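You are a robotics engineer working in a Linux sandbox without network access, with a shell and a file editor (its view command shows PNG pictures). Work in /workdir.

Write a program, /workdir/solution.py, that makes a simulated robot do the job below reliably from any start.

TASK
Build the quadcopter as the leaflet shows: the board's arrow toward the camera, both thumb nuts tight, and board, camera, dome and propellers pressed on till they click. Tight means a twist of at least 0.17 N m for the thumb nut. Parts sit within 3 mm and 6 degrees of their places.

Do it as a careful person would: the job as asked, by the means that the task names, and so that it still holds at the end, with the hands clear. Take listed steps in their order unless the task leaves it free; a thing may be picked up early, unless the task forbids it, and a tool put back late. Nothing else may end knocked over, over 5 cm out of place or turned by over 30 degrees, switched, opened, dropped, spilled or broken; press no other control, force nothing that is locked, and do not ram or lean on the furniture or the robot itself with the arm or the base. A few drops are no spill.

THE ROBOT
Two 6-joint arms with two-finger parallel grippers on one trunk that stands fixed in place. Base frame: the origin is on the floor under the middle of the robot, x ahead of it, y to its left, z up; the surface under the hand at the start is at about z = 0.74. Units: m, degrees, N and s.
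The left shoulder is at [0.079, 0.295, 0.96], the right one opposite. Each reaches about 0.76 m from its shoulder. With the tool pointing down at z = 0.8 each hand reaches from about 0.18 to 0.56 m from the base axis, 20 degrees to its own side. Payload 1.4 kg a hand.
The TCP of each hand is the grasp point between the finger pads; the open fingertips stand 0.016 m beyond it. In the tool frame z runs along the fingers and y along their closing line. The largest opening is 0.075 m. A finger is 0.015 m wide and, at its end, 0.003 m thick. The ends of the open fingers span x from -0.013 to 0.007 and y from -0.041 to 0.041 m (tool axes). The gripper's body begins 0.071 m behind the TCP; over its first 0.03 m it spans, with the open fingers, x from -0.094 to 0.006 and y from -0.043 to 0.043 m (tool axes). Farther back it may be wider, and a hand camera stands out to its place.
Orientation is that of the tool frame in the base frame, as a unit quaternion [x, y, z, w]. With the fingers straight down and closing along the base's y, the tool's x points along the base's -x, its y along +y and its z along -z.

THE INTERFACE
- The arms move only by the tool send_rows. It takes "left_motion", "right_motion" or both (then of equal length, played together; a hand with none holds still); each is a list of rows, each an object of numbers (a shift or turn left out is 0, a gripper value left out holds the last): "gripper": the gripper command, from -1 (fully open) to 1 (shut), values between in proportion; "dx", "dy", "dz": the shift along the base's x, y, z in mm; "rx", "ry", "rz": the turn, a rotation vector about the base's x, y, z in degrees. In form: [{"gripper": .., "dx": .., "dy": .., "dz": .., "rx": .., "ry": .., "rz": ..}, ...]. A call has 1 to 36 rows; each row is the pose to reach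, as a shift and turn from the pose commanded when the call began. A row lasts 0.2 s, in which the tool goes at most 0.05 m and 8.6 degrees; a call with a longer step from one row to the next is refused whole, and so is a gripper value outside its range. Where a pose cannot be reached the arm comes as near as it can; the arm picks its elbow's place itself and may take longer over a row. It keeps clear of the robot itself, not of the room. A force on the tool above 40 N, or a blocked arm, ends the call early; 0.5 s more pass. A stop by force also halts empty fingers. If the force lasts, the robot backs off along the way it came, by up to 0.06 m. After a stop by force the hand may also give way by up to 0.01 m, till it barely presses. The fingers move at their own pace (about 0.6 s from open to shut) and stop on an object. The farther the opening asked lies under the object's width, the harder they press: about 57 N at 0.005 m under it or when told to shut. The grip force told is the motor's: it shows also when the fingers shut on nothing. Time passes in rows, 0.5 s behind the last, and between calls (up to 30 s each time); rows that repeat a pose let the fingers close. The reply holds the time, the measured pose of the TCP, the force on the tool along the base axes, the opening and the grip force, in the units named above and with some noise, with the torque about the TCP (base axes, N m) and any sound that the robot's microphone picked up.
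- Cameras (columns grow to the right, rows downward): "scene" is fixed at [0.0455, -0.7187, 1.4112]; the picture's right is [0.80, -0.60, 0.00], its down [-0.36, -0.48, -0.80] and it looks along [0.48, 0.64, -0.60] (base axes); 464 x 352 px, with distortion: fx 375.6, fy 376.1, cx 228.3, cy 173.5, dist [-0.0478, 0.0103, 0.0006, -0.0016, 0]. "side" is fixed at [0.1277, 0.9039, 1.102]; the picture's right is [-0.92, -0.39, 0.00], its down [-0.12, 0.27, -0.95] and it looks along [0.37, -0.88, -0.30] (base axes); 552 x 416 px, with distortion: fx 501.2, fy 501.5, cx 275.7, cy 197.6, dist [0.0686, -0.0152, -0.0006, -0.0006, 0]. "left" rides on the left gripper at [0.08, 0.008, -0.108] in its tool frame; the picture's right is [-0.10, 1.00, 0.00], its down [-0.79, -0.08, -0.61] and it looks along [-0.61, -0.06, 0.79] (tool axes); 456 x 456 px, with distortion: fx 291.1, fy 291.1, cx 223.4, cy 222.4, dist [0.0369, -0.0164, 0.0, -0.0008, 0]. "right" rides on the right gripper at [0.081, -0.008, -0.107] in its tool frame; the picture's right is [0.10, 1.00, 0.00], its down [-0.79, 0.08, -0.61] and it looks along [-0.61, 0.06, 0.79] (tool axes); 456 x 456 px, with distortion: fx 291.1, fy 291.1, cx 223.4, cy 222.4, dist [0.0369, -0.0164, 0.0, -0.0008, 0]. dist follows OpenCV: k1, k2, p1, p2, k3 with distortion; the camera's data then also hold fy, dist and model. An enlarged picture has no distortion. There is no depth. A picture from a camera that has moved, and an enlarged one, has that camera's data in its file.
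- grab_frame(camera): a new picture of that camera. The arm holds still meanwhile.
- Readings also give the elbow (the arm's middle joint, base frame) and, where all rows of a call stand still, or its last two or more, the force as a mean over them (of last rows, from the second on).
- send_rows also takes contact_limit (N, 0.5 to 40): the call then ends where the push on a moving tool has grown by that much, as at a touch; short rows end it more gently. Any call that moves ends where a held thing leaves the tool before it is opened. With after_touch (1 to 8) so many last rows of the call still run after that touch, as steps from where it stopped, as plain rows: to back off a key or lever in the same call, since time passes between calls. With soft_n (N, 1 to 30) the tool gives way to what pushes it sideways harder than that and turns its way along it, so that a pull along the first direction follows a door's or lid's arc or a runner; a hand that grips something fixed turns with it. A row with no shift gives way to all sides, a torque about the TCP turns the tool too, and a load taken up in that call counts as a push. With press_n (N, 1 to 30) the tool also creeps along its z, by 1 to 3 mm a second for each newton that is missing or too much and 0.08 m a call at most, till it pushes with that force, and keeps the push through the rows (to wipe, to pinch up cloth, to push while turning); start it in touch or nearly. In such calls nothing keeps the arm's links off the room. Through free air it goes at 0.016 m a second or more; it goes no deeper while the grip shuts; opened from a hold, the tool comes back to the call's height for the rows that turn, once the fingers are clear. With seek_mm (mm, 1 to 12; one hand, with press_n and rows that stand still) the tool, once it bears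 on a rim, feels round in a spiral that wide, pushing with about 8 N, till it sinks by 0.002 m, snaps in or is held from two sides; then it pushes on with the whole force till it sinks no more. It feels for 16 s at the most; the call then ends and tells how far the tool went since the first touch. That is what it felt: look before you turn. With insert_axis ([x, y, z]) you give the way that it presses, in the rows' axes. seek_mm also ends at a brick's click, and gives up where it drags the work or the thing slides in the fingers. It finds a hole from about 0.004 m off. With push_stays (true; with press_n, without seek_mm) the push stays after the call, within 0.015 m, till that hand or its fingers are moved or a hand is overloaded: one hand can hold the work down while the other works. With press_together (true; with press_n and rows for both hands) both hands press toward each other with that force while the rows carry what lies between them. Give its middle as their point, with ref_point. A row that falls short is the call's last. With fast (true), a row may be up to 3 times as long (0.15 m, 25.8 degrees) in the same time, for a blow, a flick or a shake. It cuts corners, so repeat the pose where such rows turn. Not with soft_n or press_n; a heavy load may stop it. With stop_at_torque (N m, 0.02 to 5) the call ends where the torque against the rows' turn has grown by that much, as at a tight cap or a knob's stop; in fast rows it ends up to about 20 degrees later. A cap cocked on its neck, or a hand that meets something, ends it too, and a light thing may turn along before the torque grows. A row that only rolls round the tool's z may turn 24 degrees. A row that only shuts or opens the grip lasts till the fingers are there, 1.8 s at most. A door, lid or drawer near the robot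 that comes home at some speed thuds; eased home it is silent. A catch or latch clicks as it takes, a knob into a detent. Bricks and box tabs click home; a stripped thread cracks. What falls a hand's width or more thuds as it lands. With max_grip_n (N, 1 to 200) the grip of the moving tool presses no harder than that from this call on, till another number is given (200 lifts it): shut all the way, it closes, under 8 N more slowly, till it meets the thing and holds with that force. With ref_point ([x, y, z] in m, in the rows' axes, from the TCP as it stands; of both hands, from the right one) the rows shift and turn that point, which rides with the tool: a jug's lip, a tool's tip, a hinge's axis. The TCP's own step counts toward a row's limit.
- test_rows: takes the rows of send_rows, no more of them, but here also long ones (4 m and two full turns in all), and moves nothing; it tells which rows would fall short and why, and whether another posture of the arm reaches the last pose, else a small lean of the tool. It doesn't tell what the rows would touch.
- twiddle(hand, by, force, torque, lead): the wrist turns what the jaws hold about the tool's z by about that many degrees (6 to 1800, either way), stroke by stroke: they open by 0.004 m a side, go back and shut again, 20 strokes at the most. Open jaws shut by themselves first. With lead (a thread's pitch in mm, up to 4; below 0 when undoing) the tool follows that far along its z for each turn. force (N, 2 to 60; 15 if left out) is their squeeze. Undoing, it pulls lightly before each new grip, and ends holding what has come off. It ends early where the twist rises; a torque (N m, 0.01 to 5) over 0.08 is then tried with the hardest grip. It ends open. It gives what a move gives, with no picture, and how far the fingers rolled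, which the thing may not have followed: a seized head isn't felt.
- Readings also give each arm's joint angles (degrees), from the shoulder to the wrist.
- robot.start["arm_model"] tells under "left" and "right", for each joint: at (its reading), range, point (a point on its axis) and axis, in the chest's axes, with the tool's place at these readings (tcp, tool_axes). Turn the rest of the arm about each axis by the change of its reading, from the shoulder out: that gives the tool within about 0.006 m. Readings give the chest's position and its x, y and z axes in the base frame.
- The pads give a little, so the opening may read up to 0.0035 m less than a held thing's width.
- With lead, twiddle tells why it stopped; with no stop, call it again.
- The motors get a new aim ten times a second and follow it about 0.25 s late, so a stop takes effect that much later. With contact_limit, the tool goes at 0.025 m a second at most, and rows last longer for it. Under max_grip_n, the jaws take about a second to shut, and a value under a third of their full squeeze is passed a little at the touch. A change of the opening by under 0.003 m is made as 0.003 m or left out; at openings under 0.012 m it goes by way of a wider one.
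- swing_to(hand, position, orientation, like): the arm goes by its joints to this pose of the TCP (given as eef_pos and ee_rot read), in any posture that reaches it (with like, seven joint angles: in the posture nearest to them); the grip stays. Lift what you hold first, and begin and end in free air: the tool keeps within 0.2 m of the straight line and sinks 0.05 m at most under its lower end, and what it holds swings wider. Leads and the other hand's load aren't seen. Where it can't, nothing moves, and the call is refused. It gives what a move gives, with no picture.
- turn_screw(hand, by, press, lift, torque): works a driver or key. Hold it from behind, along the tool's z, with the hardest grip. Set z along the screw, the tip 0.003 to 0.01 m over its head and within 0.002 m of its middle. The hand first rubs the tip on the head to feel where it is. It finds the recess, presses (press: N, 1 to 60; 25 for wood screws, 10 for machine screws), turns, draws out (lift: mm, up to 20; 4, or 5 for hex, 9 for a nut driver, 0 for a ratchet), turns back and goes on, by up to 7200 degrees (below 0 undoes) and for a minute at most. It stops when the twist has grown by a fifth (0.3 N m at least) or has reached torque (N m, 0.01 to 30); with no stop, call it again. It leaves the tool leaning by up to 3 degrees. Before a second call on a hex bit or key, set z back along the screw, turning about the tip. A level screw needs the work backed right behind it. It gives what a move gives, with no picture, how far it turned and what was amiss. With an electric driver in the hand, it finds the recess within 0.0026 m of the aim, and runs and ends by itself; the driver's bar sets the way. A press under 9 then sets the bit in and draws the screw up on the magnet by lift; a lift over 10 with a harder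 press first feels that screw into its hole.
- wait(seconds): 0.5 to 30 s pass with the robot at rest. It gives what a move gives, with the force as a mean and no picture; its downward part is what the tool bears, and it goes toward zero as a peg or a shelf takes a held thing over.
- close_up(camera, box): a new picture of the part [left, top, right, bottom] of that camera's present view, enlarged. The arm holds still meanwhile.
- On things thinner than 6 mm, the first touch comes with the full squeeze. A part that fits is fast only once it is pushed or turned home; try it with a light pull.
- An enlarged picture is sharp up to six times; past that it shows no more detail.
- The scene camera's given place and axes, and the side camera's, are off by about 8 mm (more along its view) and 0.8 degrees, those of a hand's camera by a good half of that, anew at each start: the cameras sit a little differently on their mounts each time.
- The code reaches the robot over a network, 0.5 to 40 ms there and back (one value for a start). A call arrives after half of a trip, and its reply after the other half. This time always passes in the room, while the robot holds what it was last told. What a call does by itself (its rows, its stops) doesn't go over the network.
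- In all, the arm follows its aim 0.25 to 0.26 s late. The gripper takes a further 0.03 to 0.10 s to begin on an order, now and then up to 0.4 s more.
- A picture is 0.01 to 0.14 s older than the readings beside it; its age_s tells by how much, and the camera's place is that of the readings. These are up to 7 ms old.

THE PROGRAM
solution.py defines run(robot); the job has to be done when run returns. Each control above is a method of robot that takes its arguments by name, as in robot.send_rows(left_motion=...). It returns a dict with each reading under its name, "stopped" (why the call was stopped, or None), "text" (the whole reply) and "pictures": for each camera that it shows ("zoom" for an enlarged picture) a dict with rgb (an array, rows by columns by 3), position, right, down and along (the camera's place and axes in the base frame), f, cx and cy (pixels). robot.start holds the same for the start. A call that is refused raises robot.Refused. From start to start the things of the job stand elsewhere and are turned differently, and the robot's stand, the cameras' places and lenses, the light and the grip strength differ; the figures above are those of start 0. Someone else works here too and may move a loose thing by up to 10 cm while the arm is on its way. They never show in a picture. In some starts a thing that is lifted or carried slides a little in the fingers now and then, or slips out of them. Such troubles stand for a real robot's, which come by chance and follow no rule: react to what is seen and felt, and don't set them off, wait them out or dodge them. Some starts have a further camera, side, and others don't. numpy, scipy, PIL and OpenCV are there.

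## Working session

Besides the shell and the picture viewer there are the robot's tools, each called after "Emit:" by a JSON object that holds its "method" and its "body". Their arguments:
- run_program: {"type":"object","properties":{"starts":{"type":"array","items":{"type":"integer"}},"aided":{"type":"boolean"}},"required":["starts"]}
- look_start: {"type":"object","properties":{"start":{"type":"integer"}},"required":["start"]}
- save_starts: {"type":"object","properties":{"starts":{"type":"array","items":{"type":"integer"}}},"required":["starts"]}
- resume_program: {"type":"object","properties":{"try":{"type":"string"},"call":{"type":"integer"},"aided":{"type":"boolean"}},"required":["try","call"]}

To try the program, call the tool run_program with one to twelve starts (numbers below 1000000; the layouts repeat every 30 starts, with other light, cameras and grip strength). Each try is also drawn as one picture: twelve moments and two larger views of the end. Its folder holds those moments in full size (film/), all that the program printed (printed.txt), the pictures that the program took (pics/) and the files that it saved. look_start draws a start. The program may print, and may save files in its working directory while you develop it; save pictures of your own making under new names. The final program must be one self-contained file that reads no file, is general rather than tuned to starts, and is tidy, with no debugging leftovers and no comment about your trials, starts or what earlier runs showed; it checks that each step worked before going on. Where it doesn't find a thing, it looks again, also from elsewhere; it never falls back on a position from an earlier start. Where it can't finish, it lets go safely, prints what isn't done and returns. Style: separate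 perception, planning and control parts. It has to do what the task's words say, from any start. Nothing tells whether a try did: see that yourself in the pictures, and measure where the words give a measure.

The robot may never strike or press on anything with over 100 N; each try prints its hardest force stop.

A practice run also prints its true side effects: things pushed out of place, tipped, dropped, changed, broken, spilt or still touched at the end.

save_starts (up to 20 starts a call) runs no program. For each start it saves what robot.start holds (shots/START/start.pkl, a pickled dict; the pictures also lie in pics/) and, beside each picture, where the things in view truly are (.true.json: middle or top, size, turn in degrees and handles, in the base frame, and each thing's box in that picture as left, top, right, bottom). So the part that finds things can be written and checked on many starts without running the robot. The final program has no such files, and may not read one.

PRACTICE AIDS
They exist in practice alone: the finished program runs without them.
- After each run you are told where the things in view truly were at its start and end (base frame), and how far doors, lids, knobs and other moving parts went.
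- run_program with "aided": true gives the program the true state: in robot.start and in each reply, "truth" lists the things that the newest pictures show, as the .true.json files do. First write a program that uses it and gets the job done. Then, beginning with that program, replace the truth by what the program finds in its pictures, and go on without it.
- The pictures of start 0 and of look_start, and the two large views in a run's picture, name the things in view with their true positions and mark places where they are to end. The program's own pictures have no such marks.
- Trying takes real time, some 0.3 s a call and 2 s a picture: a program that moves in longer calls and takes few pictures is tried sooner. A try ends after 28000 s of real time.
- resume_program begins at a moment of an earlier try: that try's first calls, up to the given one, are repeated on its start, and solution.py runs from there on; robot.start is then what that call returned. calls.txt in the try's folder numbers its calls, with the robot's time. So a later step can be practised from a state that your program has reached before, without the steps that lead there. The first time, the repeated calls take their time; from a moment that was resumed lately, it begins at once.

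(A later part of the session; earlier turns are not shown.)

```bash
cd /workdir && sed -n 1480,2000p solution.py
```

```text
        return costs


class Move:
    """Which hand takes which part with which grip, and the pose that it brings it to.

    A move with a seat mounts the part there; one with a stroke rakes it over the table by that shift of the hand.
    """

    def __init__(self, cost, hand, part, tool, width, goal, stroke=None):
        self.cost, self.hand, self.part, self.tool, self.width, self.goal = cost, hand, part, tool, width, goal
        self.seat, self.stroke = None, stroke


def footprint(part, lie):
    """Points that cover the outline of a part from above when it lies so."""
    own = Relief([(part.model, lie)], (-0.12, -0.12), (0.24, 0.24), 1 * MM, -1.0)
    return np.unique(np.rint((np.argwhere(own.heights > 0) * own.cell + own.corner) / (4 * MM)), axis=0) * 4 * MM


def hooks(part, toward):
    """Poses at which the shut fingertips stand behind an edge of a part, the spots that they catch, and a cost."""
    own, heading = Relief.of_table([(part.model, part.T)]), math.degrees(math.atan2(-toward[1], -toward[0]))
    own.heights = np.maximum(own.heights, TABLE + 0.5 * MM)
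    near, far, fingers = own.grown(2 * MM), own.grown(4 * MM), GRIPPER_POINTS[GRIPPER_POINTS[:, 2] > -40 * MM]
    steps, across = np.arange(-0.08, 0.08, 0.004), np.cross(toward, (0, 0, 1))
    shifts = np.array([pose(None, (x, y, 0)) for x in steps for y in steps])
    for roll, tilt in itertools.product((0, 90, -90), (24, 32, 40, 46, 52, 58)):
        tools = shifts @ aimed(part.middle, heading, tilt) @ place(yaw=roll)
        tools[:, 2, 3] += 1 * MM - far.clearance(fingers @ tools[0, :3, :3].T + tools[:, None, :3, 3])
        drawn = fingers @ tools[0, :3, :3].T + tools[:, None, :3, 3] + 0.018 * toward
        depths = -np.max([near.clearance(drawn + aside * MM * across) for aside in (-10, -5, 0, 5, 10)], axis=0)
        for k in np.nonzero(depths > 3 * MM)[0]:
            spot = drawn[k, np.argmax(near.under(drawn[k]) - drawn[k, :, 2])]
            yield tools[k], spot, tilt / 12 + 400 * max(8 * MM - depths[k], 0) + 100 * (drawn[k, :, 2].min() - TABLE)


def slide(part, spot, step):
    """The poses that a part takes on the table while a spot of it is drawn along, step by step."""
    T, local, corners = part.T, apply(inv(part.T), spot), part.model.corners[:, :2]
    for count in itertools.count(1):
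        lever = T[:2, :2] @ (local[:2] - corners.mean(axis=0))
        yaw = (lever[0] * step[1] - lever[1] * step[0]) / (corners.var(axis=0).sum() + lever @ lever)
        T = place(*(spot + count * step)[:2], TABLE, yaw_of(T) + yaw / DEG) @ place(*-local[:2])
        yield T


# The rough shape of the finished quadcopter.
FINISHED = Model([prism(circle(0, 0, 75), 0, 65, 'grey'),
                  *[prism(circle(REACH, 0, 60), 0, 57, 'grey').turned(yaw) for yaw in ARM_COLOURS]])


class Planner:
    """Chooses the moves that fill the seats, and those that make way for them; it shuns what has failed before."""

    def __init__(self, scene):
        self.scene, self.site, self.failures = scene, None, []
        self.grips = {kind: Grips.of_loose(part, upright_holds(kind), np.eye(4))
                      for kind, part in {part.kind: part for part in scene.parts}.items()}
        # Wherever the table is not known to be bare, a thing may stand on it.
        self.unknown = Relief([], GRID[0, 0], np.array(GRID.shape[:2]) * CELL + 1e-6, CELL, 0)
        self.unknown.heights[~scene.bare] = TABLE + 0.13

    def room(self, without, under_way=False, more=()):
        """The room among all parts but one, and more bodies."""
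        parts = [p for p in self.scene.parts if p.root.state == 'loose' and not (p is without or p.rides_on(without))]
        bodies = [(p.model, p.T) for p in parts] + list(more)
        return Room(bodies, self.unknown, under_way or without.state == 'held')

    def cut_off(self):
        """The loose parts that would be out of the hands' reach behind the finished quadcopter, the nearest first."""
        room, parts = Room([(FINISHED, self.site)], self.unknown), []
        for part in sorted(self.scene.those('loose'), key=lambda part: part.T[0, 3]):
            if part.T[0, 3] > self.site[0, 3] + 0.1 and part.kind != 'hub':
                if min(costs.min() for costs in self._takes(room, part)[1].values()) > 15:
                    parts.append(part)
        return parts

    def _takes(self, room, part, lie=None):
        """The grips that a part may be held with, to be seated or else to be left in a lie, and each hand's costs."""
        if part.state == 'held':
            grips = Grips.of_held(part) if lie is None else Grips.of_held(part).slanted(lie)
            return grips, {part.parent: grips.costs}
        grips = self.grips[part.kind]
        if part.fallen and lie is not None:
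            grips = Grips.of_loose(part, fallen_holds(part.kind), part.T, 5 * MM).slanted(lie)
        return grips, {hand: grips.costs + room.costs(hand, part.T @ grips.picks, grips.widths + 2 * TAKE_GAP)
                       + self._shunned(hand, part, grips.picks) for hand in self.scene.hands}

    def _shunned(self, hand, part, tools):
        """The cost of tool poses on a part for being like those with which a hand has failed there."""
        return sum(1.5 * (np.sum(tools[..., :3, :3] * failure.tool[:3, :3], axis=(-2, -1)) > 2.97)
                   for failure in self.failures if failure.part is part and failure.hand is hand)

    def direct(self, part, goals, steepest, watched=None):
        """The best move of a part to any of some poses, with the tool tilted by no more than steepest; or None.

        A part that is to be watched on the way should lie neither beyond the hand's camera nor behind the fingers.
        """
        room, best = self.room(part), None
        grips, hands = self._takes(room, part)
        for hand, takes in hands.items():
            usable = np.nonzero(np.isfinite(takes) & (steepness(grips.tools) <= steepest))[0]
            usable = usable[np.argsort(takes[usable])[:60]]
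            for goal in goals if len(usable) else ():
                tools = goal @ grips.tools[usable]
                costs = takes[usable] + room.costs(hand, tools, grips.widths[usable] + 2 * LEAVE_GAP)
                if watched:
                    ahead = np.sum((watched.T[:3, 3] - tools[:, :3, 3]) * tools[:, :3, 0], axis=1)
                    costs += np.maximum(np.where(ahead > 0, 150, 30) * (np.abs(ahead) - 0.07), 0)
                k = usable[np.argmin(costs)]
                if costs.min() < (best.cost if best else np.inf):
                    best = Move(costs.min(), hand, part, grips.tools[k], grips.widths[k], goal)
        return best

    def can_take(self, move):
        """Whether the hand of a move can still come down on its part."""
        room, opening = self.room(move.part, under_way=True), move.width + 2 * TAKE_GAP - 2 * MM
        return np.isfinite(room.costs(move.hand, (move.part.T @ move.tool)[None], opening)[0])

    def can_leave(self, move, goal):
        """Suits a move to how its part now lies in the fingers, and tells whether there is room at the goal."""
        room = self.room(move.part)
        held = self._takes(room, move.part, None if move.seat else goal)[0]
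        costs = held.costs + room.costs(move.hand, goal @ held.tools, held.widths + 2 * LEAVE_GAP - 2 * MM)
        if not np.isfinite(costs).any():
            return False
        move.tool = held.tools[np.argmin(costs)]
        return not self.blockers(move.part, goal)

    def blockers(self, part, goal):
        """The loose parts that lie where a part is to go."""
        needed = Relief.of_table([(part.model, goal)]).grown(4 * MM)
        return [other for other in self.in_zone(needed) if other is not part]

    def under_holder(self, move):
        """The loose parts that are in the way of the other hand when it holds the hub down for a move."""
        holder = next(hand for hand in self.scene.hands if hand is not move.hand)
        cloud = gripper_cloud((self.scene.hub.T @ holding_down(holder))[None], 0)
        return [part for part in self.scene.those('loose') if part.kind not in ('hub', 'camera')
                and Relief.of_table([(part.model, part.T)]).grown(10 * MM).clearance(cloud)[0] < 6 * MM]

    def centring(self, arm):
        """The best grip that shuts on a mounted arm's motor from both sides of the arm; or None."""
        grips, room = self.grips['arm'], self.room(arm)
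        grips = grips.only((np.abs(grips.tools[:, 1, 1]) > 0.99) & (grips.widths > 0.025))
        moves = [Move(cost, hand, arm, tool, width, arm.T) for hand in self.scene.hands for cost, tool, width
                 in zip(grips.costs + room.costs(hand, arm.T @ grips.tools, grips.widths + 2 * TAKE_GAP),
                        grips.tools, grips.widths) if np.isfinite(cost)]
        return min(moves, key=lambda move: move.cost, default=None)

    def pushing(self, part):
        """The best way to set the shut fingertips on top of a part; or None."""
        top = (0, 0, part.model.corners[:, 2].max())
        tools = np.array([aimed(top, heading) @ place(-PINCH[0], 0, -16 * MM) for heading in ANY])
        room = self.room(part)
        moves = [Move(cost, hand, part, tool, 0, part.T) for hand in self.scene.hands
                 for cost, tool in zip(room.costs(hand, part.T @ tools, 0), tools) if np.isfinite(cost)]
        return min(moves, key=lambda move: move.cost, default=None)

    def onward(self, hand, seats):
        """Where to go with a part that is still held after a setback: on to its place if it can, else aside."""
        part, hub, move = hand.held, self.scene.hub, None
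        hand.balks += 1
        if hub.state != 'unseen' and hand.balks < 3:
            move = (self.direct(hub, [self.site], 50) if part is hub else
                    self._seating([(seat, part) for seat in seats if str(seat) == str(part) and not seat.part], 26))
        return move or self.aside(part)

    def clear(self, parts, lane=None):
        """A move that sets one of some parts aside, and not into a lane; or None."""
        return next(filter(None, (self.aside(part, lane=lane) for part in parts)), None)

    def rake(self, part):
        """The best stroke of the shut fingertips that draws a part to where it can be gripped; or None."""
        room, grips, moves = self.room(part), self.grips[part.kind], []
        anyhow = {hand: grips.costs for hand in self.scene.hands}
        for hand in self.scene.hands:
            toward, best = unit((hand.linkage.foot - part.middle) * (1, 1, 0)), {}
            found = [hook for hook in hooks(part, toward) if hand.gauge.margin(hook[0]) > 0]
            costs = room.costs(hand, np.array([tool for tool, _, _ in found]), 0) if found else []
            for (tool, spot, own_cost), cost in zip(found, costs):
                key = tuple(np.rint(spot[:2] / 0.01))
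                cost += own_cost + self._shunned(hand, part, inv(part.T) @ tool)
                if cost < best.get(key, (np.inf,))[0]:
                    best[key] = cost, tool, spot
            for cost, tool, spot in best.values():
                for count, T in zip(range(1, 10), slide(part, spot, 0.01 * toward)):
                    stroke, corners = (0.01 * count + 0.007) * toward, apply(T, part.model.corners)
                    if (room.margins[1].under(corners).max() > TABLE or abs(yaw_of(inv(part.T) @ T)) > 40
                            or np.isinf(room.costs(hand, pose(None, stroke) @ tool, 0)[0])):
                        break
                    taking = self._cheapest(room, T @ grips.tools, grips.widths + 2 * TAKE_GAP, anyhow)[0]
                    moves.append(Move(cost + 0.1 * count + taking, hand, part, inv(part.T) @ tool, 0, T, stroke))
        return min((move for move in moves if np.isfinite(move.cost)), key=lambda move: move.cost, default=None)

    def uncover(self, part):
        """A move toward getting at a part that can't be gripped: it clears the way to it, or rakes it nearer."""
        offset = min((hand.linkage.foot - part.middle for hand in self.scene.hands), key=length)
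        extent = (-110, 130, -110, 110) if part.fallen else (-50, 190, -65, 65)
        lane = Relief.of_table([(Model([box(*extent, 0, 90, 'grey')]),
                                 place(*part.middle[:2], TABLE, math.degrees(math.atan2(offset[1], offset[0]))))])
        others = sorted((other for other in self.in_zone(lane) if other is not part),
                        key=lambda other: length(other.middle - part.middle))
        tools = raised(part.T @ self.grips[part.kind].tools, 0.07)
        if part.fallen:
            return self.clear(others, lane)
        if max(hand.gauge.margin(tools).max() for hand in self.scene.hands) > 3:
            return self.clear(others, lane) or self.rake(part)
        return self.rake(part) or self.clear(others, lane)

    def site_move(self):
        """The next move toward having the hub on its site."""
        hub = self.scene.hub
        return (self.clear(self.in_zone(self.zone(self.site, 95))) or self.direct(hub, [self.site], 24)
                or self.direct(hub, [self.site], 48) or self.clear(self.in_zone(self.zone(self.site)))
                or self.aside(hub, [self.site], 48) or self.uncover(hub))

    def next_move(self, seats):
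        """The best move that fills one of the seats, or else one that prepares for it; None if there is neither."""
        hub, site = self.scene.hub, self.site if self.site is not None else self.choose_site()
        move = self.clear([part for part in self.scene.parts if part.askew and part is not hub])
        if move:
            return move
        off_site = length(hub.T[:2, 3] - site[:2, 3]) > 0.015 or abs(wrap(yaw_of(inv(site) @ hub.T))) > 8
        if not self.scene.those('mounted', 'arm') and (off_site or self.overhang(hub.T, 6) > self.overhang(site, 12)):
            return self.site_move()
        self.site = hub.T
        pairs = [(seat, part) for seat in seats for part in self.scene.those('loose', seat.kind, seat.colour)]
        in_the_way = self.in_zone(self.zone(self.scene.hub.T))
        if seats[0].kind not in ('camera', 'board'):
            far = self.cut_off()
            move = (self.clear([part for part in in_the_way if part.kind != seats[0].kind] + far)
                    or next(filter(None, map(self.uncover, far)), None))
            if move:
                return move
        for steepest in (16, 24):
            move = self._seating(pairs, steepest)
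            if move:
                return move.part.kind == 'camera' and self.clear(self.under_holder(move)) or move
            for part in in_the_way + [part for _, part in pairs]:
                goals = [T for seat, same in pairs if same is part for T in seat.poses()[:4]]
                move = self.aside(part, goals, steepest)
                if move:
                    return move
        return next(filter(None, (self.uncover(part) for part in dict.fromkeys(part for _, part in pairs))), None)
< truncated lines 247-249 >
...      """The best move of a part straight into a seat, among some pairs of a seat and a part; or None."""
        moves = []
        for seat, part in pairs:
            move = None if self.blockers(part, seat.T) else self.direct(part, seat.poses(), steepest, seat.parent)
            if move:
                move.seat = seat
                moves.append(move)
        return min(moves, key=lambda move: move.cost, default=None)

    def zone(self, site, radius=None):
        """A relief of the room that the quadcopter needs at a site; with a radius, of that for the hub alone."""
        solids = [prism(circle(0, 0, radius or 105), 0, 90, 'grey')]
        if radius is None:
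            solids += [prism(circle(REACH, 0, 72), 0, 90, 'grey').turned(yaw) for yaw in ARM_COLOURS]
        return Relief.of_table([(Model(solids), site)])

    def in_zone(self, zone):
        return [part for part in self.scene.those('loose') if part.kind != 'hub'
                and zone.under(apply(part.T, part.model.corners)).max() > TABLE]

    def overhang(self, site, radius):
        """The share of some circles (mm) round the motors that is not over the bare table with the hub at a site."""
        rims = [(x * MM, y * MM, 0) for motor in circle(0, 0, REACH, 4, 45) for x, y in circle(*motor, radius, 12)]
        return np.mean(self.unknown.under(apply(site, rims)) > TABLE)

    def choose_site(self):
        """A place for the hub, near the robot with its mast away from it, for which little must be cleared.

        The arms rest on the pods under their motors, so these have to stand on the table.
        """
        def cost(site):
            return (len(self.in_zone(self.zone(site))) + len(self.in_zone(self.zone(site, 95))) + 20 * abs(site[1, 3])
                    + (site[0, 3] / 0.355) ** 10 + 300 * self.overhang(site, 14) + 10 * self.overhang(site, 25))

        self.site = min((place(x, y, TABLE, -90) for x in np.arange(0.355, 0.43, 0.01)
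                         for y in (-0.04, -0.02, 0, 0.02, 0.04)), key=cost)
        return self.site

    def aside(self, part, goals=(), steepest=0, lane=None):
        """The best move of a part to a free place off the site, from which it can then go on to one of the goals.

        A fallen part is stood up there if that can be done, and else laid on a side from which it can be done next.
        """
        room, grips, hands = self.room(part), self.grips[part.kind], self.scene.hands
        onward = {hand: grips.costs for hand in hands}
        if len(goals) and not part.fallen:
            costs = np.where(steepness(grips.tools) <= steepest, grips.costs, np.inf)
            onward = {hand: costs + np.min([room.costs(hand, goal @ grips.tools, grips.widths + 2 * LEAVE_GAP)
                                            for goal in goals], axis=0) for hand in hands}
        move = self._lay(room, part, part.lies[0], lane, grips, onward)
        for lie in part.lies[1:-1] if part.fallen or part.state == 'held' else ():
            if move is None:
                grips = Grips.of_loose(part, fallen_holds(part.kind), lie).slanted(part.lies[0])
                move = self._lay(room, part, lie, lane, grips, {hand: grips.costs for hand in hands})
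        return move

    def _places(self, room, part, lie, lane):
        """The poses in which a part may lie free of other things, the best first, and their costs."""
        taken = (room.relief.heights > TABLE) | (self.zone(self.site).heights > TABLE)
        taken |= cv2.resize(self.unknown.heights, taken.shape[::-1], interpolation=cv2.INTER_NEAREST) > TABLE
        if lane is not None:
            taken |= lane.heights > TABLE
        space = copy.copy(room.relief)
        space.heights = cv2.distanceTransform((~taken).astype(np.uint8), cv2.DIST_L2, 3) * space.cell
        yaws = range(0, 360, 30 if part.period or part.fallen or part.state == 'held' else 360)
        points = itertools.product(np.arange(0.23, 0.6, 0.02), np.arange(-0.54, 0.55, 0.02))
        spots = np.reshape([place(x, y, TABLE, yaw) for x, y in points if space.under(np.array([x, y])) > 0.02
                            for yaw in yaws], (-1, 4, 4))
        covered = footprint(part, lie) @ spots[:, :2, :2].transpose(0, 2, 1) + spots[:, None, :2, 3]
        gaps = space.under(covered).min(axis=1)
        costs = 60 * np.maximum(0.035 - gaps, 0) + 2 * np.linalg.norm(spots[:, :2, 3] - part.T[:2, 3], axis=1)
        for failure in self.failures:
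            costs += 4 * (np.linalg.norm(spots[:, :2, 3] - failure.goal[:2, 3], axis=1) < 0.03)
        order = np.array([k for k in np.argsort(costs) if gaps[k] > 0.008], int)
        return spots[order] @ lie, costs[order]

    def _lay(self, room, part, lie, lane, grips, onward):
        """The best move of a part to a free place, given the grips for taking it again and their later costs."""
        later = room if part.kind == 'hub' else self.room(part, more=[(FINISHED, self.site)])
        (held, takes), (spots, crowding) = self._takes(room, part, lie), self._places(room, part, lie, lane)
        reached, best = np.zeros(len(spots), bool), None
        for hand, costs in takes.items():
            for k in [k for k in np.argsort(costs)[:24] if np.isfinite(costs[k])]:
                reached |= hand.gauge.margin(spots @ held.tools[k]) > 5
        for index in np.nonzero(reached)[0][:400] if len(grips.picks) else ():
            cost, hand, k = self._cheapest(room, spots[index] @ held.tools, held.widths + 2 * LEAVE_GAP, takes)
            cost += crowding[index]
            if cost < (best.cost if best else np.inf):
                cost += self._cheapest(later, spots[index] @ grips.picks, grips.widths + 2 * TAKE_GAP, onward)[0]
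                if cost < (best.cost if best else np.inf):
                    best = Move(cost, hand, part, held.picks[k], held.widths[k], spots[index])
        return best

    @staticmethod
    def _cheapest(room, tools, openings, other_costs):
        """The least cost of some tool poses, given what each costs elsewhere, with its hand and its index."""
        options = []
        for hand, before in other_costs.items():
            ks = np.argsort(np.where(hand.gauge.margin(tools) > 0, before, np.inf))[:8]
            total = before[ks] + room.costs(hand, tools[ks], openings[ks])
            options.append((total.min(), hand, ks[np.argmin(total)]))
        return min(options, key=lambda option: option[0])


# ======================================================================================
# Control: moving one hand
# ======================================================================================

# How far each joint gives under a torque (degrees per N m).
GIVE = np.array([0.72, 0.72, 0.72, 4.6, 4.6, 4.6])


def camera_pose(picture):
    u, _, vt = np.linalg.svd(np.array([picture['right'], picture['down'], picture['along']], float).T)
    return pose(u @ vt, picture['position'])


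class Hand:
    """Moves one tool through true poses, allowing for the arm's errors and for its joints' friction."""

    def __init__(self, robot, name):
        self.robot, self.name, self.side = robot, name, 1 if name == 'left' else -1
        self.linkage = Linkage(robot.start['arm_model'][name], np.array(robot.start['chest position']))
        self.gauge = Gauge(self.linkage)
        self.friction, self.bias = np.array([0.15, 0.34, 0.15, 0.15, 0.2, 0.22]), np.zeros(6)
        self.held, self.taken, self.width, self.balks = None, None, None, 0
        self.clicked = self.pressing = self.swaying = False
        self._note(robot.start)
        self.command, self.in_step = self.read, False
        self.told_mount = inv(self.read) @ camera_pose(robot.start['pictures'][name])
        self.mount, self.white, self.view, self.zoom = self.told_mount, None, None, None

    def _note(self, reply):
        self.reply, self.opening = reply, reply[self.name + '_width']
        self.clicked |= any(sound in str(reply.get('heard')) for sound in ('snap', 'click'))
        self.read = pose(Rotation.from_quat(reply[self.name + '_ee_rot']).as_matrix(), reply[self.name + '_eef_pos'])
        return reply

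    @property
    def angles(self):
        return self.linkage.solve(self.read)

    @property
    def T(self):
        return self.gauge.truly(self.angles)[0]

    @property
    def gripping(self):
        return self.reply[self.name + '_grasp_force'] > 5

    @property
    def holding(self):
        """Whether the fingers still stand as they did on the part that they took."""
        return self.gripping and self.opening > max(self.width - 0.007, 0.004)

    def picture(self, box=None):
        """A picture of this hand's camera, enlarged if a box is given; it is taken anew while the arm still sways."""
        for _ in range(3):
            if self.swaying:
                self._note(self.robot.wait(seconds=0.5))
            if box is None:
                picture = self.robot.grab_frame(camera=self.name)['pictures'][self.name]
            else:
                picture = self.robot.close_up(camera=self.name, box=box)['pictures']['zoom']
            before, self.read = self.read, camera_pose(picture) @ inv(self.told_mount)
            self.swaying = length((self.read - before)[:3, 3]) > 3 * MM
            if not self.swaying:
                break
        return picture

    def _rows(self, commands, step):
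        """Splits a path of commanded poses into steps that are short enough."""
        before = self.command
        for T in commands:
            shift, swing = T[:3, 3] - before[:3, 3], turn_of(T[:3, :3] @ before[:3, :3].T)
            n = max(1, math.ceil(length(shift) / step), math.ceil(length(swing) / (8.3 * DEG)))
            yield from (pose(turn(swing * k / n) @ before[:3, :3], before[:3, 3] + shift * k / n)
                        for k in range(1, n + 1))
            before = T

    def _send(self, commands, opening=None, **options):
        rows = []
        for T in commands:
            values = np.r_[(T[:3, 3] - self.command[:3, 3]) / MM, turn_of(T[:3, :3] @ self.command[:3, :3].T) / DEG]
            rows.append(dict(zip(('dx', 'dy', 'dz', 'rx', 'ry', 'rz'), values.round(3).tolist())))
            if opening is not None:
                rows[-1]['gripper'] = float(np.clip(1 - 2 * opening / WIDE, -1, 1))
        reply = self._note(self.robot.send_rows(**{self.name + '_motion': rows}, **options))
        self.command, self.swaying = commands[-1], length((commands[-1] - self.command)[:3, 3]) > 0.1
        if reply['stopped'] or 'press_n' in options:
            self.command, self.in_step = self.read, False
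        elif 'out of reach' in reply['text']:
            self.command, self.in_step = self.linkage.frames(self.angles + self.bias)[0], False
        return reply

    def get_in_step(self):
        """Makes the commanded pose a known one again, if the arm can take it; for free air only."""
        if not self.in_step:
            T = self.read
            with contextlib.suppress(self.robot.Refused):
                self._note(self.robot.swing_to(hand=self.name, position=T[:3, 3].tolist(),
                                               orientation=Rotation.from_matrix(T[:3, :3]).as_quat().tolist(),
                                               like=self.reply[self.name + '_joint angles']))
                self.command, self.in_step = T, True

    def follow(self, poses, step=0.045, opening=None, free=True, **options):
        """Goes through true poses, by at most step a row; false if the move was stopped."""
        before, lead, commands = self.angles, np.zeros(6), []
        for T in poses:
            q = self.gauge.joints(T)
            lead = np.clip(lead + (q - before) / 0.15, -1, 1)
            commands.append(self.linkage.frames(q + self.bias + lead * self.friction)[0])
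            before = q
        rows = list(self._rows(commands, step))
        while rows:
            turned = [length(turn_of(T[:3, :3] @ self.command[:3, :3].T)) > 160 * DEG for T in rows[:36]]
            n = turned.index(True) if any(turned) else len(turned)
            stopped = self._send(rows[:n], opening, **options)['stopped']
            if stopped:
                # A finger that still touched a part which was let go stops the call as it comes clear.
                return self.held is None and 'left the tool' in stopped and self.line(poses[-1], free=False)
            rows = rows[n:]
        if free and self.in_step and before[2] > 60:
            miss = np.clip(before - self.angles, -0.4, 0.4)
            self.bias = np.clip(self.bias + 0.15 * miss, -1.5, 1.5)
            self.friction = np.clip(self.friction + 0.1 * miss * lead, 0.03, 1.0)
        return True

    def line(self, goal, step=0.03, **options):
        """Goes to a pose along a straight line."""
        start = self.T
        shift, swing = goal[:3, 3] - start[:3, 3], turn_of(goal[:3, :3] @ start[:3, :3].T)
        n = max(1, math.ceil(length(shift) / step))
        return self.follow([pose(turn(swing * k / n) @ start[:3, :3], start[:3, 3] + shift * k / n)
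                            for k in range(1, n + 1)], **options)

    def sweep(self, goal):
        """Poses on the way to a goal, as the joints would go there."""
        start, end = self.angles, self.gauge.joints(goal)
        poses = [self.gauge.truly(start + (end - start) * s)[0] for s in np.linspace(0, 1, 5)]
        n = 4 * max(max(length(b[:3, 3] - a[:3, 3]) / 0.043, length(turn_of(b[:3, :3] @ a[:3, :3].T)) / (7.6 * DEG))
                    for a, b in zip(poses, poses[1:]))
        return [self.gauge.truly(start + (end - start) * s)[0] for s in np.linspace(0, 1, math.ceil(n) + 2)[1:]]

    def set_opening(self, opening):
        """Moves the fingers; if a jolt halts them, they are told again."""
        if self._send([self.command], opening)['stopped']:
            self._send([self.command], opening)

    def press(self, force):
        """Pushes straight down with a force, which stays until the hand is moved."""
        self._send([self.command] * 12, press_n=force, insert_axis=[0, 0, -1], push_stays=True)
        self.pressing = force > 1

    def ease(self):
        if self.pressing:
            self.press(1)

    def bear_down(self, force):
        """Aims each joint beyond where it stands by what it gives while the fingertips bear a weight."""
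        joints = self.linkage.frames(self.angles)[1]
        torques = -force * np.cross(joints[:, 1], apply(self.read, (0, 0, 0.016)) - joints[:, 0])[:, 2]
        self._send(list(self._rows([self.linkage.frames(self.angles + self.bias + GIVE * torques)[0]], 0.006)))

    def shove(self, force):
        """Pushes down harder than press can, by aiming deep and stopping at a force."""
        self.pressing = self.line(raised(self.T, -0.08), free=False, contact_limit=force)
        self.ease()

    @property
    def torque(self):
        """The torque that resists a clockwise turn about the vertical."""
        return self.reply[self.name + '_torque'][2]
```

```bash
cd /workdir && sed -n 2000,2612p solution.py | head -330
```

```text
        return self.reply[self.name + '_torque'][2]


# ======================================================================================
# Control: moving over the table, searching, and moving parts about
# ======================================================================================

# Where a hand looks from (x, y to its own side, z, heading to its own side, tilt); the first is where it rests.
STATIONS = [(0.27, 0.42, 0.97, 15, 0), (0.28, 0.12, 0.97, -15, 0), (0.46, 0.16, 0.94, -15, 8),
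            (0.47, 0.4, 0.94, 10, 8), (0.33, 0.2, 0.93, -95, 0), (0.56, 0.28, 0.93, 0, 22), (0.55, 0.1, 0.93, -20, 25),
            (0.4, 0.3, 0.95, 0, 0)]
# The height over the table above which nothing of the kit stands.
CARRY = 0.085


class Setback(Exception):
    """A step went wrong; it may be tried again."""


def alike(a, b, distance):
    """Whether two poses lie within a distance of each other, and less than an eighth of a turn apart."""
    return length((a - b)[:3, 3]) < distance and length(turn_of(a[:3, :3].T @ b[:3, :3])) < 45 * DEG


def station(hand, index):
    """The pose of a station, drawn in as far as the arm's reach asks."""
    x, y, z, heading, tilt = STATIONS[index]
    poses = [aimed((x - back, y * hand.side, z), heading * hand.side, tilt) for back in np.arange(0, 0.08, 0.01)]
    return next((T for T in poses if hand.gauge.margin(T) > 8), max(poses, key=hand.gauge.margin))


class Handler:
    """Brings the hands to places, looks for parts, picks them up and sets them down."""

    def __init__(self, robot):
        self.hands = [Hand(robot, name) for name in HANDS]
        self.scene, self.planner = Scene(self.hands), None

    def other(self, hand):
        return self.hands[1] if hand is self.hands[0] else self.hands[0]

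    @staticmethod
    def lowest(hand, T):
        """The height over the table of the lowest point of the gripper or of what it holds, with the tool at T."""
        load = [] if hand.held is None else [apply(hand.held.local, hand.held.model.corners)]
        return apply(T, np.vstack([GRIPPER_POINTS + GRIPPER_SLIDES * hand.opening, *load]))[:, 2].min() - TABLE

    def above(self, hand, T, height=CARRY):
        return raised(T, max(0.0, height - self.lowest(hand, T)))

    @staticmethod
    def go(hand, goal, **options):
        if not hand.line(goal, **options):
            raise Setback(f'the {hand.name} hand was stopped')

    def go_exactly(self, hand, goal):
        """Goes slowly to a pose, and makes up for what the hand then falls short of it or overshoots."""
        aim = goal
        for attempt in range(5):
            self.go(hand, aim, step=0.012, free=attempt == 0)
            miss = goal[:3, 3] - hand.T[:3, 3]
            if length(miss) < 2.3 * MM:
                return
            aim = pose(None, np.clip(0.6 * miss, -3 * MM, 3 * MM)) @ aim
        if length(miss) > 5 * MM:
            raise Setback(f'something is in the way of the {hand.name} hand')

    def rise(self, hand):
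        if self.lowest(hand, hand.T) < CARRY - 0.01:
            self.go(hand, self.above(hand, hand.T), free=False)

    def travel(self, hand, goal, opening=None):
        """Rises, if need be, and goes over everything to a pose."""
        self.rise(hand)
        hand.get_in_step()
        if not hand.follow([self.above(hand, T) for T in hand.sweep(self.above(hand, goal))], opening=opening):
            raise Setback(f'the {hand.name} hand was stopped on its way')

    def rest(self, hand):
        if length(hand.T[:2, 3] - station(hand, 0)[:2, 3]) > 0.03:
            self.travel(hand, station(hand, 0), None if hand.held else WIDE)

    def look_from(self, hand, T):
        self.rest(self.other(hand))
        self.travel(hand, T, WIDE)
        self.scene.look(hand)

    def survey(self):
        """Calibrates both cameras and looks over the table."""
        for hand in self.hands:
            self.rest(self.other(hand))
            for index in (2, 7, 3):
                self.travel(hand, station(hand, index), WIDE)
                if self.scene.calibrate(hand):
                    break
            for index in (2, 6, 1, 4, 0, 3, 5):
                self.look_from(hand, station(hand, index))
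        for part in self.scene.parts:
            if part.state == 'unseen':
                self.search(part)
        self.scene.map_table()
        self.planner = Planner(self.scene)

    def viewpoints(self, spot):
        """Hands and their poses that show a spot from various sides."""
        for swing, hand in itertools.product((0, 50, -50), sorted(self.hands, key=lambda h: -h.side * spot[1])):
            heading = math.degrees(math.atan2(*(spot - hand.linkage.foot)[1::-1])) + swing
            poses = (aimed(spot, heading, tilt) @ place(0.022, 0, -0.175) for tilt in range(0, 50, 10))
            yield from itertools.islice(((hand, T) for T in poses if hand.gauge.margin(T) > 6), 1)

    def search(self, part):
        """Looks for a missing part where it seemed to show, where it was last, and then everywhere."""
        def missing():
            return len(self.scene.those('unseen', part.kind, part.colour))

        before, visited = missing(), []
        views = [] if part.local is None else list(itertools.islice(self.viewpoints(part.middle), 3))
        views += [(hand, station(hand, index)) for hand in self.hands for index in (2, 6, 5, 3, 7, 1, 4, 0)]
        while views and missing() >= before:
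            spot = self.scene.hint(part, visited)
            if spot is not None and len(visited) < 6:
                visited.append(spot)
                views[:0] = itertools.islice(self.viewpoints(spot), 2)
            hand, T = views.pop(0)
            self.look_from(hand, T)
            if missing() >= before and part.state == 'unseen' and part.local is not None:
                self.scene.find_askew(hand, part)
        part.sought = missing() >= before

    def approach(self, move, opening):
        """Comes down to a part, looking again on the way."""
        hand, part, planned = move.hand, move.part, move.part.T
        self.rest(self.other(hand))
        self.travel(hand, planned @ move.tool, opening)
        self.scene.look(hand)
        if part.root.state != 'unseen':
            self.scene.inspect(hand, part)
        if part.root.state == 'unseen':
            raise Setback(f'the {part} is not where it was')
        if not alike(part.T, planned, 0.012) or not self.planner.can_take(move):
            raise Setback(f'the {part} does not lie as planned')
        top = apply(part.T, part.model.corners)[:, 2].max() - TABLE
        self.go(hand, self.above(hand, part.T @ move.tool, top + 0.008))
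        if not self.scene.inspect(hand, part) or not alike(part.T, planned, 0.03):
            raise Setback(f'the {part} is not where it was')
        self.go_exactly(hand, part.T @ move.tool)

    def rake(self, move):
        """Draws a part nearer with the shut fingertips, and looks whether it came along."""
        hand, part = move.hand, move.part
        self.approach(move, 0)
        before, start = part.T, raised(part.T @ move.tool, -3 * MM)
        part.state, part.local = 'unseen', move.goal
        self.go(hand, start, free=False)
        self.go(hand, pose(None, move.stroke) @ start, step=0.005, free=False)
        self.go(hand, pose(None, -0.005 * unit(move.stroke)) @ raised(hand.T, 0.012), free=False)
        self.search(part)
        if length(part.T[:3, 3] - before[:3, 3]) < 8 * MM:
            raise Setback(f'the {part} did not come along')

    def grip(self, move):
        """Shuts the fingers on a part, and checks by their opening that they have it."""
        hand, part = move.hand, move.part
        self.approach(move, move.width + 2 * TAKE_GAP)
        hand.set_opening(0)
        if not -0.005 < hand.opening - move.width < 0.003:
            hand.set_opening(move.width + 2 * TAKE_GAP)
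            self.scene.belief.doubt(part.root, 5, 5)
            raise Setback(f'the fingers missed the {part}')

    def take(self, move):
        hand, part = move.hand, move.part
        self.grip(move)
        local = inv(hand.T) @ part.T
        local[1, 3] -= (local @ move.tool)[1, 3]
        part.state, part.parent, part.local = 'held', hand, local
        hand.held, hand.taken, hand.width, hand.balks = part, local, hand.opening, 0
        self.go(hand, self.above(hand, hand.T))
        self.check_held(hand)

    def check_held(self, hand, target=None):
        """Sees how the part lies in the fingers, and where the target is."""
        if not hand.holding or not self.scene.inspect_held(hand):
            raise Setback(f'the {hand.held} is not held as it should be')
        if target is not None and not self.scene.inspect_target(hand, target):
            raise Setback(f'the {target} is not where it was')

    def let_go(self, hand, parent=None):
        part, T = hand.held, hand.held.T
        hand.set_opening(hand.opening + 2 * LEAVE_GAP + 2 * MM)
        hand.held, part.parent, part.state = None, parent, 'mounted' if parent else 'loose'
        part.local = place(*T[:2, 3], TABLE, yaw_of(T)) if parent is None else inv(parent.T) @ T
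        self.scene.belief.forget(part, 2, 3)

    def bring(self, move, goal):
        """Carries the held part over a goal, and checks that there still is room."""
        hand = move.hand
        self.rest(self.other(hand))
        self.planner.can_leave(move, goal())
        self.travel(hand, goal() @ move.tool)
        self.scene.look(hand)
        self.check_held(hand)
        if self.scene.hub.state == 'unseen' or not self.planner.can_leave(move, goal()):
            raise Setback(f'there is no room for the {move.part}')

    def set_down(self, move):
        hand = move.hand
        self.bring(move, lambda: move.goal)
        T = move.goal @ move.tool
        self.go(hand, raised(T, 0.01 - self.lowest(hand, T)))
        self.check_held(hand)
        self.go(hand, raised(T, -0.001 - self.lowest(hand, T)), step=0.005, free=False)
        if self.lowest(hand, hand.T) > 6 * MM:
            raise Setback(f'something lies under the {move.part}')
        self.let_go(hand)
        if tilt_of(move.goal) > 20:
            move.part.state, move.part.local = 'unseen', move.goal
        if abs(hand.T[2, 1]) > 0.5:
            # One finger is under the part, and has to be drawn out first.
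            self.go(hand, hand.T @ place(z=-0.03), free=False)
        self.rise(hand)
        self.scene.look(hand)


# ======================================================================================
# Control: building
# ======================================================================================

# The twist beyond that of the running nut at which it counts as tight (N m); the margin is for the reading's noise.
TIGHT = 0.25
# The pushes that are tried in turn until a part clicks (N).
PUSHES, SHOVE = (15, 23, 30), 33
# The height over its seat down to which a nut is run before it is made tight.
NEARLY_DOWN = 2 * MM
# The weights with which the frame is held on the table while a nut is run down, and while it is made tight (N).
BEARINGS = (12, 22)
# How far a motor may stand aside before its arm is set straight, and before that counts as a fault.
STRAIGHT, CROOKED = 1 * MM, 2.7 * MM
MOST_STEPS, MOST_SETBACKS, MOST_CHECKS = 180, 30, 4


def on_nut(nut, heading):
    """The tool pose for turning a nut on its stud."""
    return aimed(nut.T[:3, 3] + (0, 0, 21.5 * MM), heading) @ place(2 * MM)


class Builder(Handler):
    """Fills the leaflet's seats in their order."""

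    def __init__(self, robot):
        super().__init__(robot)
        self.steps = leaflet(self.scene.hub)
        self.arms = next(step for step in self.steps if step[0].kind == 'arm')
        self.running, self.checks = {hand: [0.08] for hand in self.hands}, collections.Counter()
        # What may end a step early: one of its checks, a refused call, or a computation with too little to go on.
        self.troubles = (Setback, robot.Refused, ValueError, cv2.error)

    def mount(self, move):
        """Puts the held part into its seat, clicks it home if it is of that kind, and checks it there."""
        hand, part, seat = move.hand, move.part, move.seat
        seat.turn_like(move.goal)
        self.bring(move, lambda: seat.T)
        hand.clicked = False
        try:
            self.fit_in(hand, seat)
        except self.troubles:
            # A part that has clicked, or has slipped out over its seat, is looked for there.
            if hand.holding and not hand.clicked:
                raise
        self.let_go(hand, seat.parent)
        seat.part, seat.done = part, hand.clicked if part.kind in CLICKING else part.kind != 'nut'
        part.local = raised(seat.local, 0 if seat.done else seat.rest)
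        self.scene.belief.forget(part, 0.7, 1.5)
        self.scene.belief.doubt(self.scene.hub, 1, 1)
        self.go(hand, raised(hand.T, 0.035), free=False)
        self.verify(hand, seat)

    def fit_in(self, hand, seat):
        """Sets the held part into its fit; if it is to click there and does not, it is lifted and set in anew."""
        for again in (False, True):
            if again:
                self.travel(hand, seat.T @ inv(hand.held.local))
                self.scene.belief.doubt(self.scene.hub, 1.5, 1)
            self.check_held(hand, seat.parent)
            self.lower(hand, seat, seat.entry + 0.02)
            self.scene.look(hand)
            self.check_held(hand, seat.parent)
            self.insert(hand, seat)
            if seat.kind not in CLICKING or self.press_home(hand, seat, again):
                return
        hand.balks += 2
        raise Setback(f'the {hand.held} does not click')

    def lower(self, hand, seat, height, step=0.02, free=True, aside=(0, 0)):
        """Brings the held part to a height over its seat, and a little aside; gives the height that it reached."""
        self.go(hand, pose(None, (*aside, height)) @ seat.T @ inv(hand.held.local), step=step, free=free)
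        return hand.held.T[2, 3] - seat.T[2, 3]

    def insert(self, hand, seat):
        """Lets the held part down into its fit with light touches.

        Whenever it meets a rim it tries anew, allowing for how far it has landed off so far, and in a widening spiral.
        """
        part, height, inside, misses = hand.held, seat.entry, seat.rest + 1.6 * MM, []
        for attempt in range(24):
            radius, angle = 0.08 * attempt * MM, 2.4 * attempt
            aside = radius * np.array([math.cos(angle), math.sin(angle)]) - np.sum(misses, axis=0) / (attempt + 0.7)
            height = self.lower(hand, seat, height + 4 * MM, 0.01, attempt == 0, aside)
            self.check_held(hand, seat.parent)
            while height > inside:
                aim = max(height - 10 * MM, seat.rest - 2.5 * MM)
                height = self.lower(hand, seat, aim, 0.004, False, aside * (height > seat.entry - 2 * MM))
                if height > aim + 3 * MM:
                    break
            self.scene.belief.doubt(self.scene.hub, 0.5, 0.5)
            self.check_held(hand, seat.parent)
            *miss, height = part.T[:3, 3] - seat.T[:3, 3]
            straight = length(miss) < 2.5 * MM and tilt_of(inv(seat.T) @ part.T) < 4
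            if straight and height <= inside + (seat.entry - inside) / 6:
                return
            misses.append(np.clip(miss - aside, -4 * MM, 4 * MM))
            self.lower(hand, seat, height + 12 * MM, free=False)
        hand.balks += 2
        raise Setback(f'the {part} does not go in')

    def press_home(self, hand, seat, hardest=True):
        """Pushes ever harder; true once it has clicked. The hub is held down for the camera, which overhangs."""
        holder = self.other(hand) if seat.kind == 'camera' else None
        if holder:
            self.hold_down(holder)
```

```bash
cd /workdir && sed -n 2330,2612p solution.py
```

```text
            holder.press(4)
        for force in PUSHES:
            if not hand.clicked:
                hand.press(force)
        hand.ease()
        if hardest and not hand.clicked:
            hand.shove(SHOVE)
        if holder:
            holder.ease()
            self.go(holder, raised(holder.T @ place(z=-0.09), 0.02), free=False)
        return hand.clicked

    def push_home(self, seat):
        """Pushes on a part that lies in its seat without having clicked, this time with the shut fingertips."""
        part, move = seat.part, self.planner.pushing(seat.part)
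        if move is None:
            raise Setback(f'the {part} cannot be pushed')
        hand = move.hand
        self.rest(self.other(hand))
        self.travel(hand, part.T @ move.tool, 0)
        for height in (0.02, 0.003):
            self.scene.look(hand)
            if part.root.state == 'unseen' or not self.scene.inspect(hand, part.root):
                raise Setback(f'the {part} is not where it was')
            self.go(hand, raised(part.T @ move.tool, height), step=0.012)
        hand.clicked = False
        seat.done = self.press_home(hand, seat)
        self.go(hand, raised(hand.T, 0.035), free=False)
        hand.set_opening(WIDE)
        if not seat.done:
            self.scene.look(hand)
            self.unseat(seat, self.scene.misfit(hand, part, seat.local))
        part.local = seat.local

    def unseat(self, seat, off):
        """Gives up a part that lies off its seat by a twist, or is not seen there, so that it is fetched anew."""
        part = seat.part
        part.local = seat.T if off is None else seat.T @ twist(off)
        part.state, part.parent, seat.part, seat.done = 'unseen' if off is None else 'loose', None, None, False
        self.scene.belief.forget(part, 3, 3)
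        raise Setback(f'the {part} is not home in its seat')

    def hold_down(self, hand, spot=None):
        """Sets the shut fingertips on a spot of the hub, from which they can hold it down."""
        hub, local = self.scene.hub, holding_down(hand, spot)
        self.travel(hand, raised(hub.T @ local @ place(z=-0.09), 0.02), 0)
        self.scene.look(hand)
        self.go(hand, raised(hub.T @ local @ place(z=-0.015), 0.015))
        self.scene.look(hand)
        self.go(hand, raised(hub.T @ local, 0.003), step=0.01)
        if length((hand.T - hub.T @ local)[:3, 3]) > 0.012:
            raise Setback('the hub cannot be held down')

    def verify(self, hand, seat):
        """Looks whether a part is in its seat; if it is not, it counts as loose or as missing again."""
        part, hub, views = seat.part, self.scene.hub, self.viewpoints(seat.T[:3, 3])
        self.scene.look(hand)
        off = self.scene.misfit(hand, part, seat.local)
        for hand, T in itertools.islice(views, 2):
            if off is None or not seat.is_filled(off):
                self.scene.belief.doubt(hub, 3, 3)
                self.look_from(hand, T)
                off = self.scene.misfit(hand, part, seat.local)
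        if hub.state != 'unseen' and (off is None or not (seat.is_filled(off) or seat.kind in CLICKING and seat.done)):
            self.unseat(seat, off)

    def fasten(self, seats):
        """Takes the nuts a step on: both are run nearly down, then each is made tight with its arms straight."""
        seat = max(seats, key=lambda seat: seat.off[2])
        if seat.off[2] > NEARLY_DOWN:
            self.turn_nut(seat, BEARINGS[0], NEARLY_DOWN)
        else:
            self.square_arms(seat)
            self.turn_nut(seat, BEARINGS[1])
            self.check_arms(self.hands[1])

    def turn_nut(self, seat, bearing, until=-np.inf):
        """Turns a nut, stroke by stroke, down to a height or tight, while the other hand bears on the other nut."""
        nut, hub = seat.part, self.scene.hub
        hand = self.hands[0] if seat.T[1, 3] > hub.T[1, 3] else self.hands[1]
        holder, twin = self.other(hand), next(part for part in self.scene.those('mounted', 'nut') if part is not nut)
        headings = [heading for heading in range(180, -181, -5) if hand.gauge.margin(on_nut(nut, heading)) > 3]
        if len(headings) < 10:
            raise Setback('the nut is out of reach')
        self.rest(hand)
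        self.hold_down(holder, apply(twin.local, (0, 0, 21 * MM)))
        self.go(holder, raised(holder.T, -0.004), free=False)
        holder.bear_down(bearing)
        self.travel(hand, on_nut(nut, headings[0]), NUT_OPENING)
        self.scene.belief.doubt(hub, 1.5, 1)
        self.scene.look(hand)
        self.go_exactly(hand, raised(on_nut(nut, headings[0]), 0.025))
        for _ in range(18):
            self.scene.belief.doubt(hub, 1, 0.7)
            self.scene.look(hand)
            off = self.scene.misfit(hand, nut, seat.local)
            if off is None or not seat.is_filled(off):
                break
            nut.local = raised(seat.local, max(off[2], 0))
            if off[2] < until:
                break
            if self.stroke(hand, nut, headings[0], headings[-1], off[2]):
                seat.done = bool(off[2] < NEARLY_DOWN)
                break
        if seat.done:
            nut.local = seat.local
        self.go(hand, raised(hand.T, 0.035), free=False)
        self.rise(holder)
        self.scene.belief.doubt(hub, 3, 2)
        self.verify(hand, seat)
        if not seat.done and seat.off[2] > until:
            raise Setback('the nut is not tight')

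    def stroke(self, hand, nut, first, last, height):
        """Turns a nut that is at a height over its seat from one heading toward another; true once it is tight."""
        def swing(start, end, free):
            headings = np.linspace(start, end, math.ceil(abs(end - start) / 8) + 1)[1:]
            if not hand.follow([on_nut(nut, heading) for heading in headings], free=free):
                raise Setback('the hand was stopped on the nut')

        if length(hand.T[:3, 3] - on_nut(nut, first)[:3, 3]) > 2 * MM:
            self.go_exactly(hand, on_nut(nut, first))
        hand.set_opening(0)
        heading, running, excess = first, np.median(self.running[hand]), [0, 0, 0]
        while heading > last and np.mean(excess[-3:]) < TIGHT:
            step = 110 if height > 2.5 * MM else 8 if max(excess[-2:]) > 0.1 or heading == first else 24
            swing(heading, max(heading - step, last), False)
            heading = max(heading - step, last)
            if hand.opening < 0.02:
                raise Setback('the nut slipped out of the fingers')
            excess.append(hand.torque - running)
            if height > 1.5 * MM:
                self.running[hand].append(hand.torque)
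        hand.set_opening(NUT_OPENING)
        if np.mean(excess[-3:]) >= TIGHT:
            return True
        swing(heading, first, True)
        return False

    def check_arms(self, hand):
        """Looks at the whole frame past the shut fingers, to see how its arms stand."""
        hub = self.scene.hub
        self.rest(self.other(hand))
        self.travel(hand, hub.T @ aimed((0, -0.04, 0.15), 90), 0)
        self.scene.look(hand)
        if hub.state == 'unseen' or not self.scene.inspect_arms(hand):
            raise Setback('the arms cannot be made out')

    def square_arms(self, nut_seat):
        """Sets straight the two arms beside a nut, which can swivel on their pins until that nut clamps them."""
        while self.checks[nut_seat] < MOST_CHECKS:
            self.checks[nut_seat] += 1
            self.check_arms(self.hands[self.checks[nut_seat] % 2])
            crooked = [seat for seat in self.arms
                       if seat.local[0, 3] * nut_seat.local[0, 3] > 0 and abs(seat.off[1]) > STRAIGHT]
            if not crooked:
                return
            for seat in crooked:
                self.straighten(seat)

    def straighten(self, seat):
        """Swivels an arm back: the open fingers are centred on the place for its motor, and shut for a moment."""
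        arm, move = seat.part, self.planner.centring(seat.part)
        if move is None:
            raise Setback(f'the {arm} cannot be set straight')
        hand, opening, misses = move.hand, move.width + 2 * TAKE_GAP, []
        self.approach(move, opening)
        for attempt in range(6):
            allowance = sum(misses) / (attempt + 1)
            self.go(hand, seat.T @ move.tool @ place(y=-allowance), step=0.005, free=False)
            self.scene.inspect(hand, arm)
            miss = (inv(seat.T @ move.tool) @ hand.T)[1, 3]
            if abs(miss) < 0.5 * MM:
                break
            misses.append(miss + allowance)
        hand.set_opening(0)
        hand.set_opening(opening)
        arm.local = seat.local
        self.scene.belief.forget(arm, 1.5, 1.5)
        self.scene.belief.doubt(self.scene.hub, 1, 1)
        self.rise(hand)

    def carry_out(self, move):
        """Makes a move; it stays among the planner's failures unless it comes to its end."""
        self.planner.failures.append(move)
        if move.stroke is not None:
            self.rake(move)
        else:
            if not move.hand.held:
                self.take(move)
            self.mount(move) if move.seat else self.set_down(move)
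        self.planner.failures.pop()

    def left_to_do(self):
        return [[seat for seat in step if not seat.done] for step in self.steps if not all(s.done for s in step)]

    def advance(self):
        """Does the next thing that the job needs."""
        scene, planner, seats = self.scene, self.planner, self.left_to_do()[0]
        carrier = next((hand for hand in self.hands if hand.held), None)
        wanted = [part for part in scene.those('unseen') if not part.sought or part is scene.hub
                  or any(str(seat) == str(part) and not scene.those('loose', seat.kind, seat.colour) for seat in seats)]
        placed = [seat for seat in seats if seat.part]
        if wanted and not carrier:
            self.search(wanted[0])
            if wanted[0].sought:
                raise Setback(f'the {wanted[0]} is not to be found')
        elif placed and seats[0].kind in CLICKING and not carrier:
            self.push_home(placed[0])
        elif placed == seats and not carrier:
            self.fasten(seats)
        else:
            seats = [seat for seat in seats if seat not in placed] or seats
            move = planner.onward(carrier, seats) if carrier else planner.next_move(seats)
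            if move is None:
                for part in scene.those('loose', seats[0].kind):
                    part.state = 'unseen'
                raise Setback(f'no way is found to go on with the {seats[0]}')
            self.carry_out(move)

    def recover(self):
        """Frees both hands from what they press on or hold still, and notes whether a part was lost."""
        for hand in self.hands:
            hand.ease()
            if hand.held and not hand.holding:
                part, hand.held = hand.held, None
                part.local, part.parent, part.state = place(*part.T[:2, 3], TABLE), None, 'unseen'
            elif hand.gripping and not hand.held:
                hand.set_opening(hand.opening + 2 * LEAVE_GAP)
        for hand in self.hands:
            if self.lowest(hand, hand.T) < CARRY - 0.01:
                hand.line(self.above(hand, hand.T), free=False)
        self.scene.belief.doubt(self.scene.hub, 3, 3)

    def put_away(self, hand):
        """Lays down what a hand still holds, on a free place or else gently on what is below it."""
        try:
            move = self.planner.aside(hand.held)
            if move:
                self.set_down(move)
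        except Setback:
            self.recover()
        if hand.held:
            hand.line(raised(hand.T, -self.lowest(hand, hand.T) - 0.003), free=False, contact_limit=8)
            self.let_go(hand)

    def build(self):
        """Goes on, and recovers from setbacks, until the job is done or there have been too many of them."""
        setbacks, shaken = 0, False
        for _ in range(MOST_STEPS):
            if not self.left_to_do() or setbacks >= MOST_SETBACKS:
                return
            try:
                if shaken:
                    shaken = False
                    self.recover()
                self.advance() if self.planner else self.survey()
            except self.troubles as trouble:
                print(f'Setback: {trouble}.')
                setbacks, shaken = setbacks + 1, True

    def finish(self):
        """Lets go of everything, takes the hands clear, and tells what is not done."""
        with contextlib.suppress(*self.troubles):
            self.recover()
        for hand in self.hands:
            with contextlib.suppress(*self.troubles):
                if hand.held:
                    self.put_away(hand)
                self.rest(hand)
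        for seat in sum(self.left_to_do(), []):
            print(f'Not done: the {seat}.')
        for seat in self.arms:
            if seat.done and abs(seat.off[1]) > CROOKED:
                print(f'Not straight: the motor of a {seat} stands {abs(seat.off[1]) / MM:.1f} mm aside.')


def run(robot):
    builder = Builder(robot)
    try:
        builder.build()
    finally:
        builder.finish()
```

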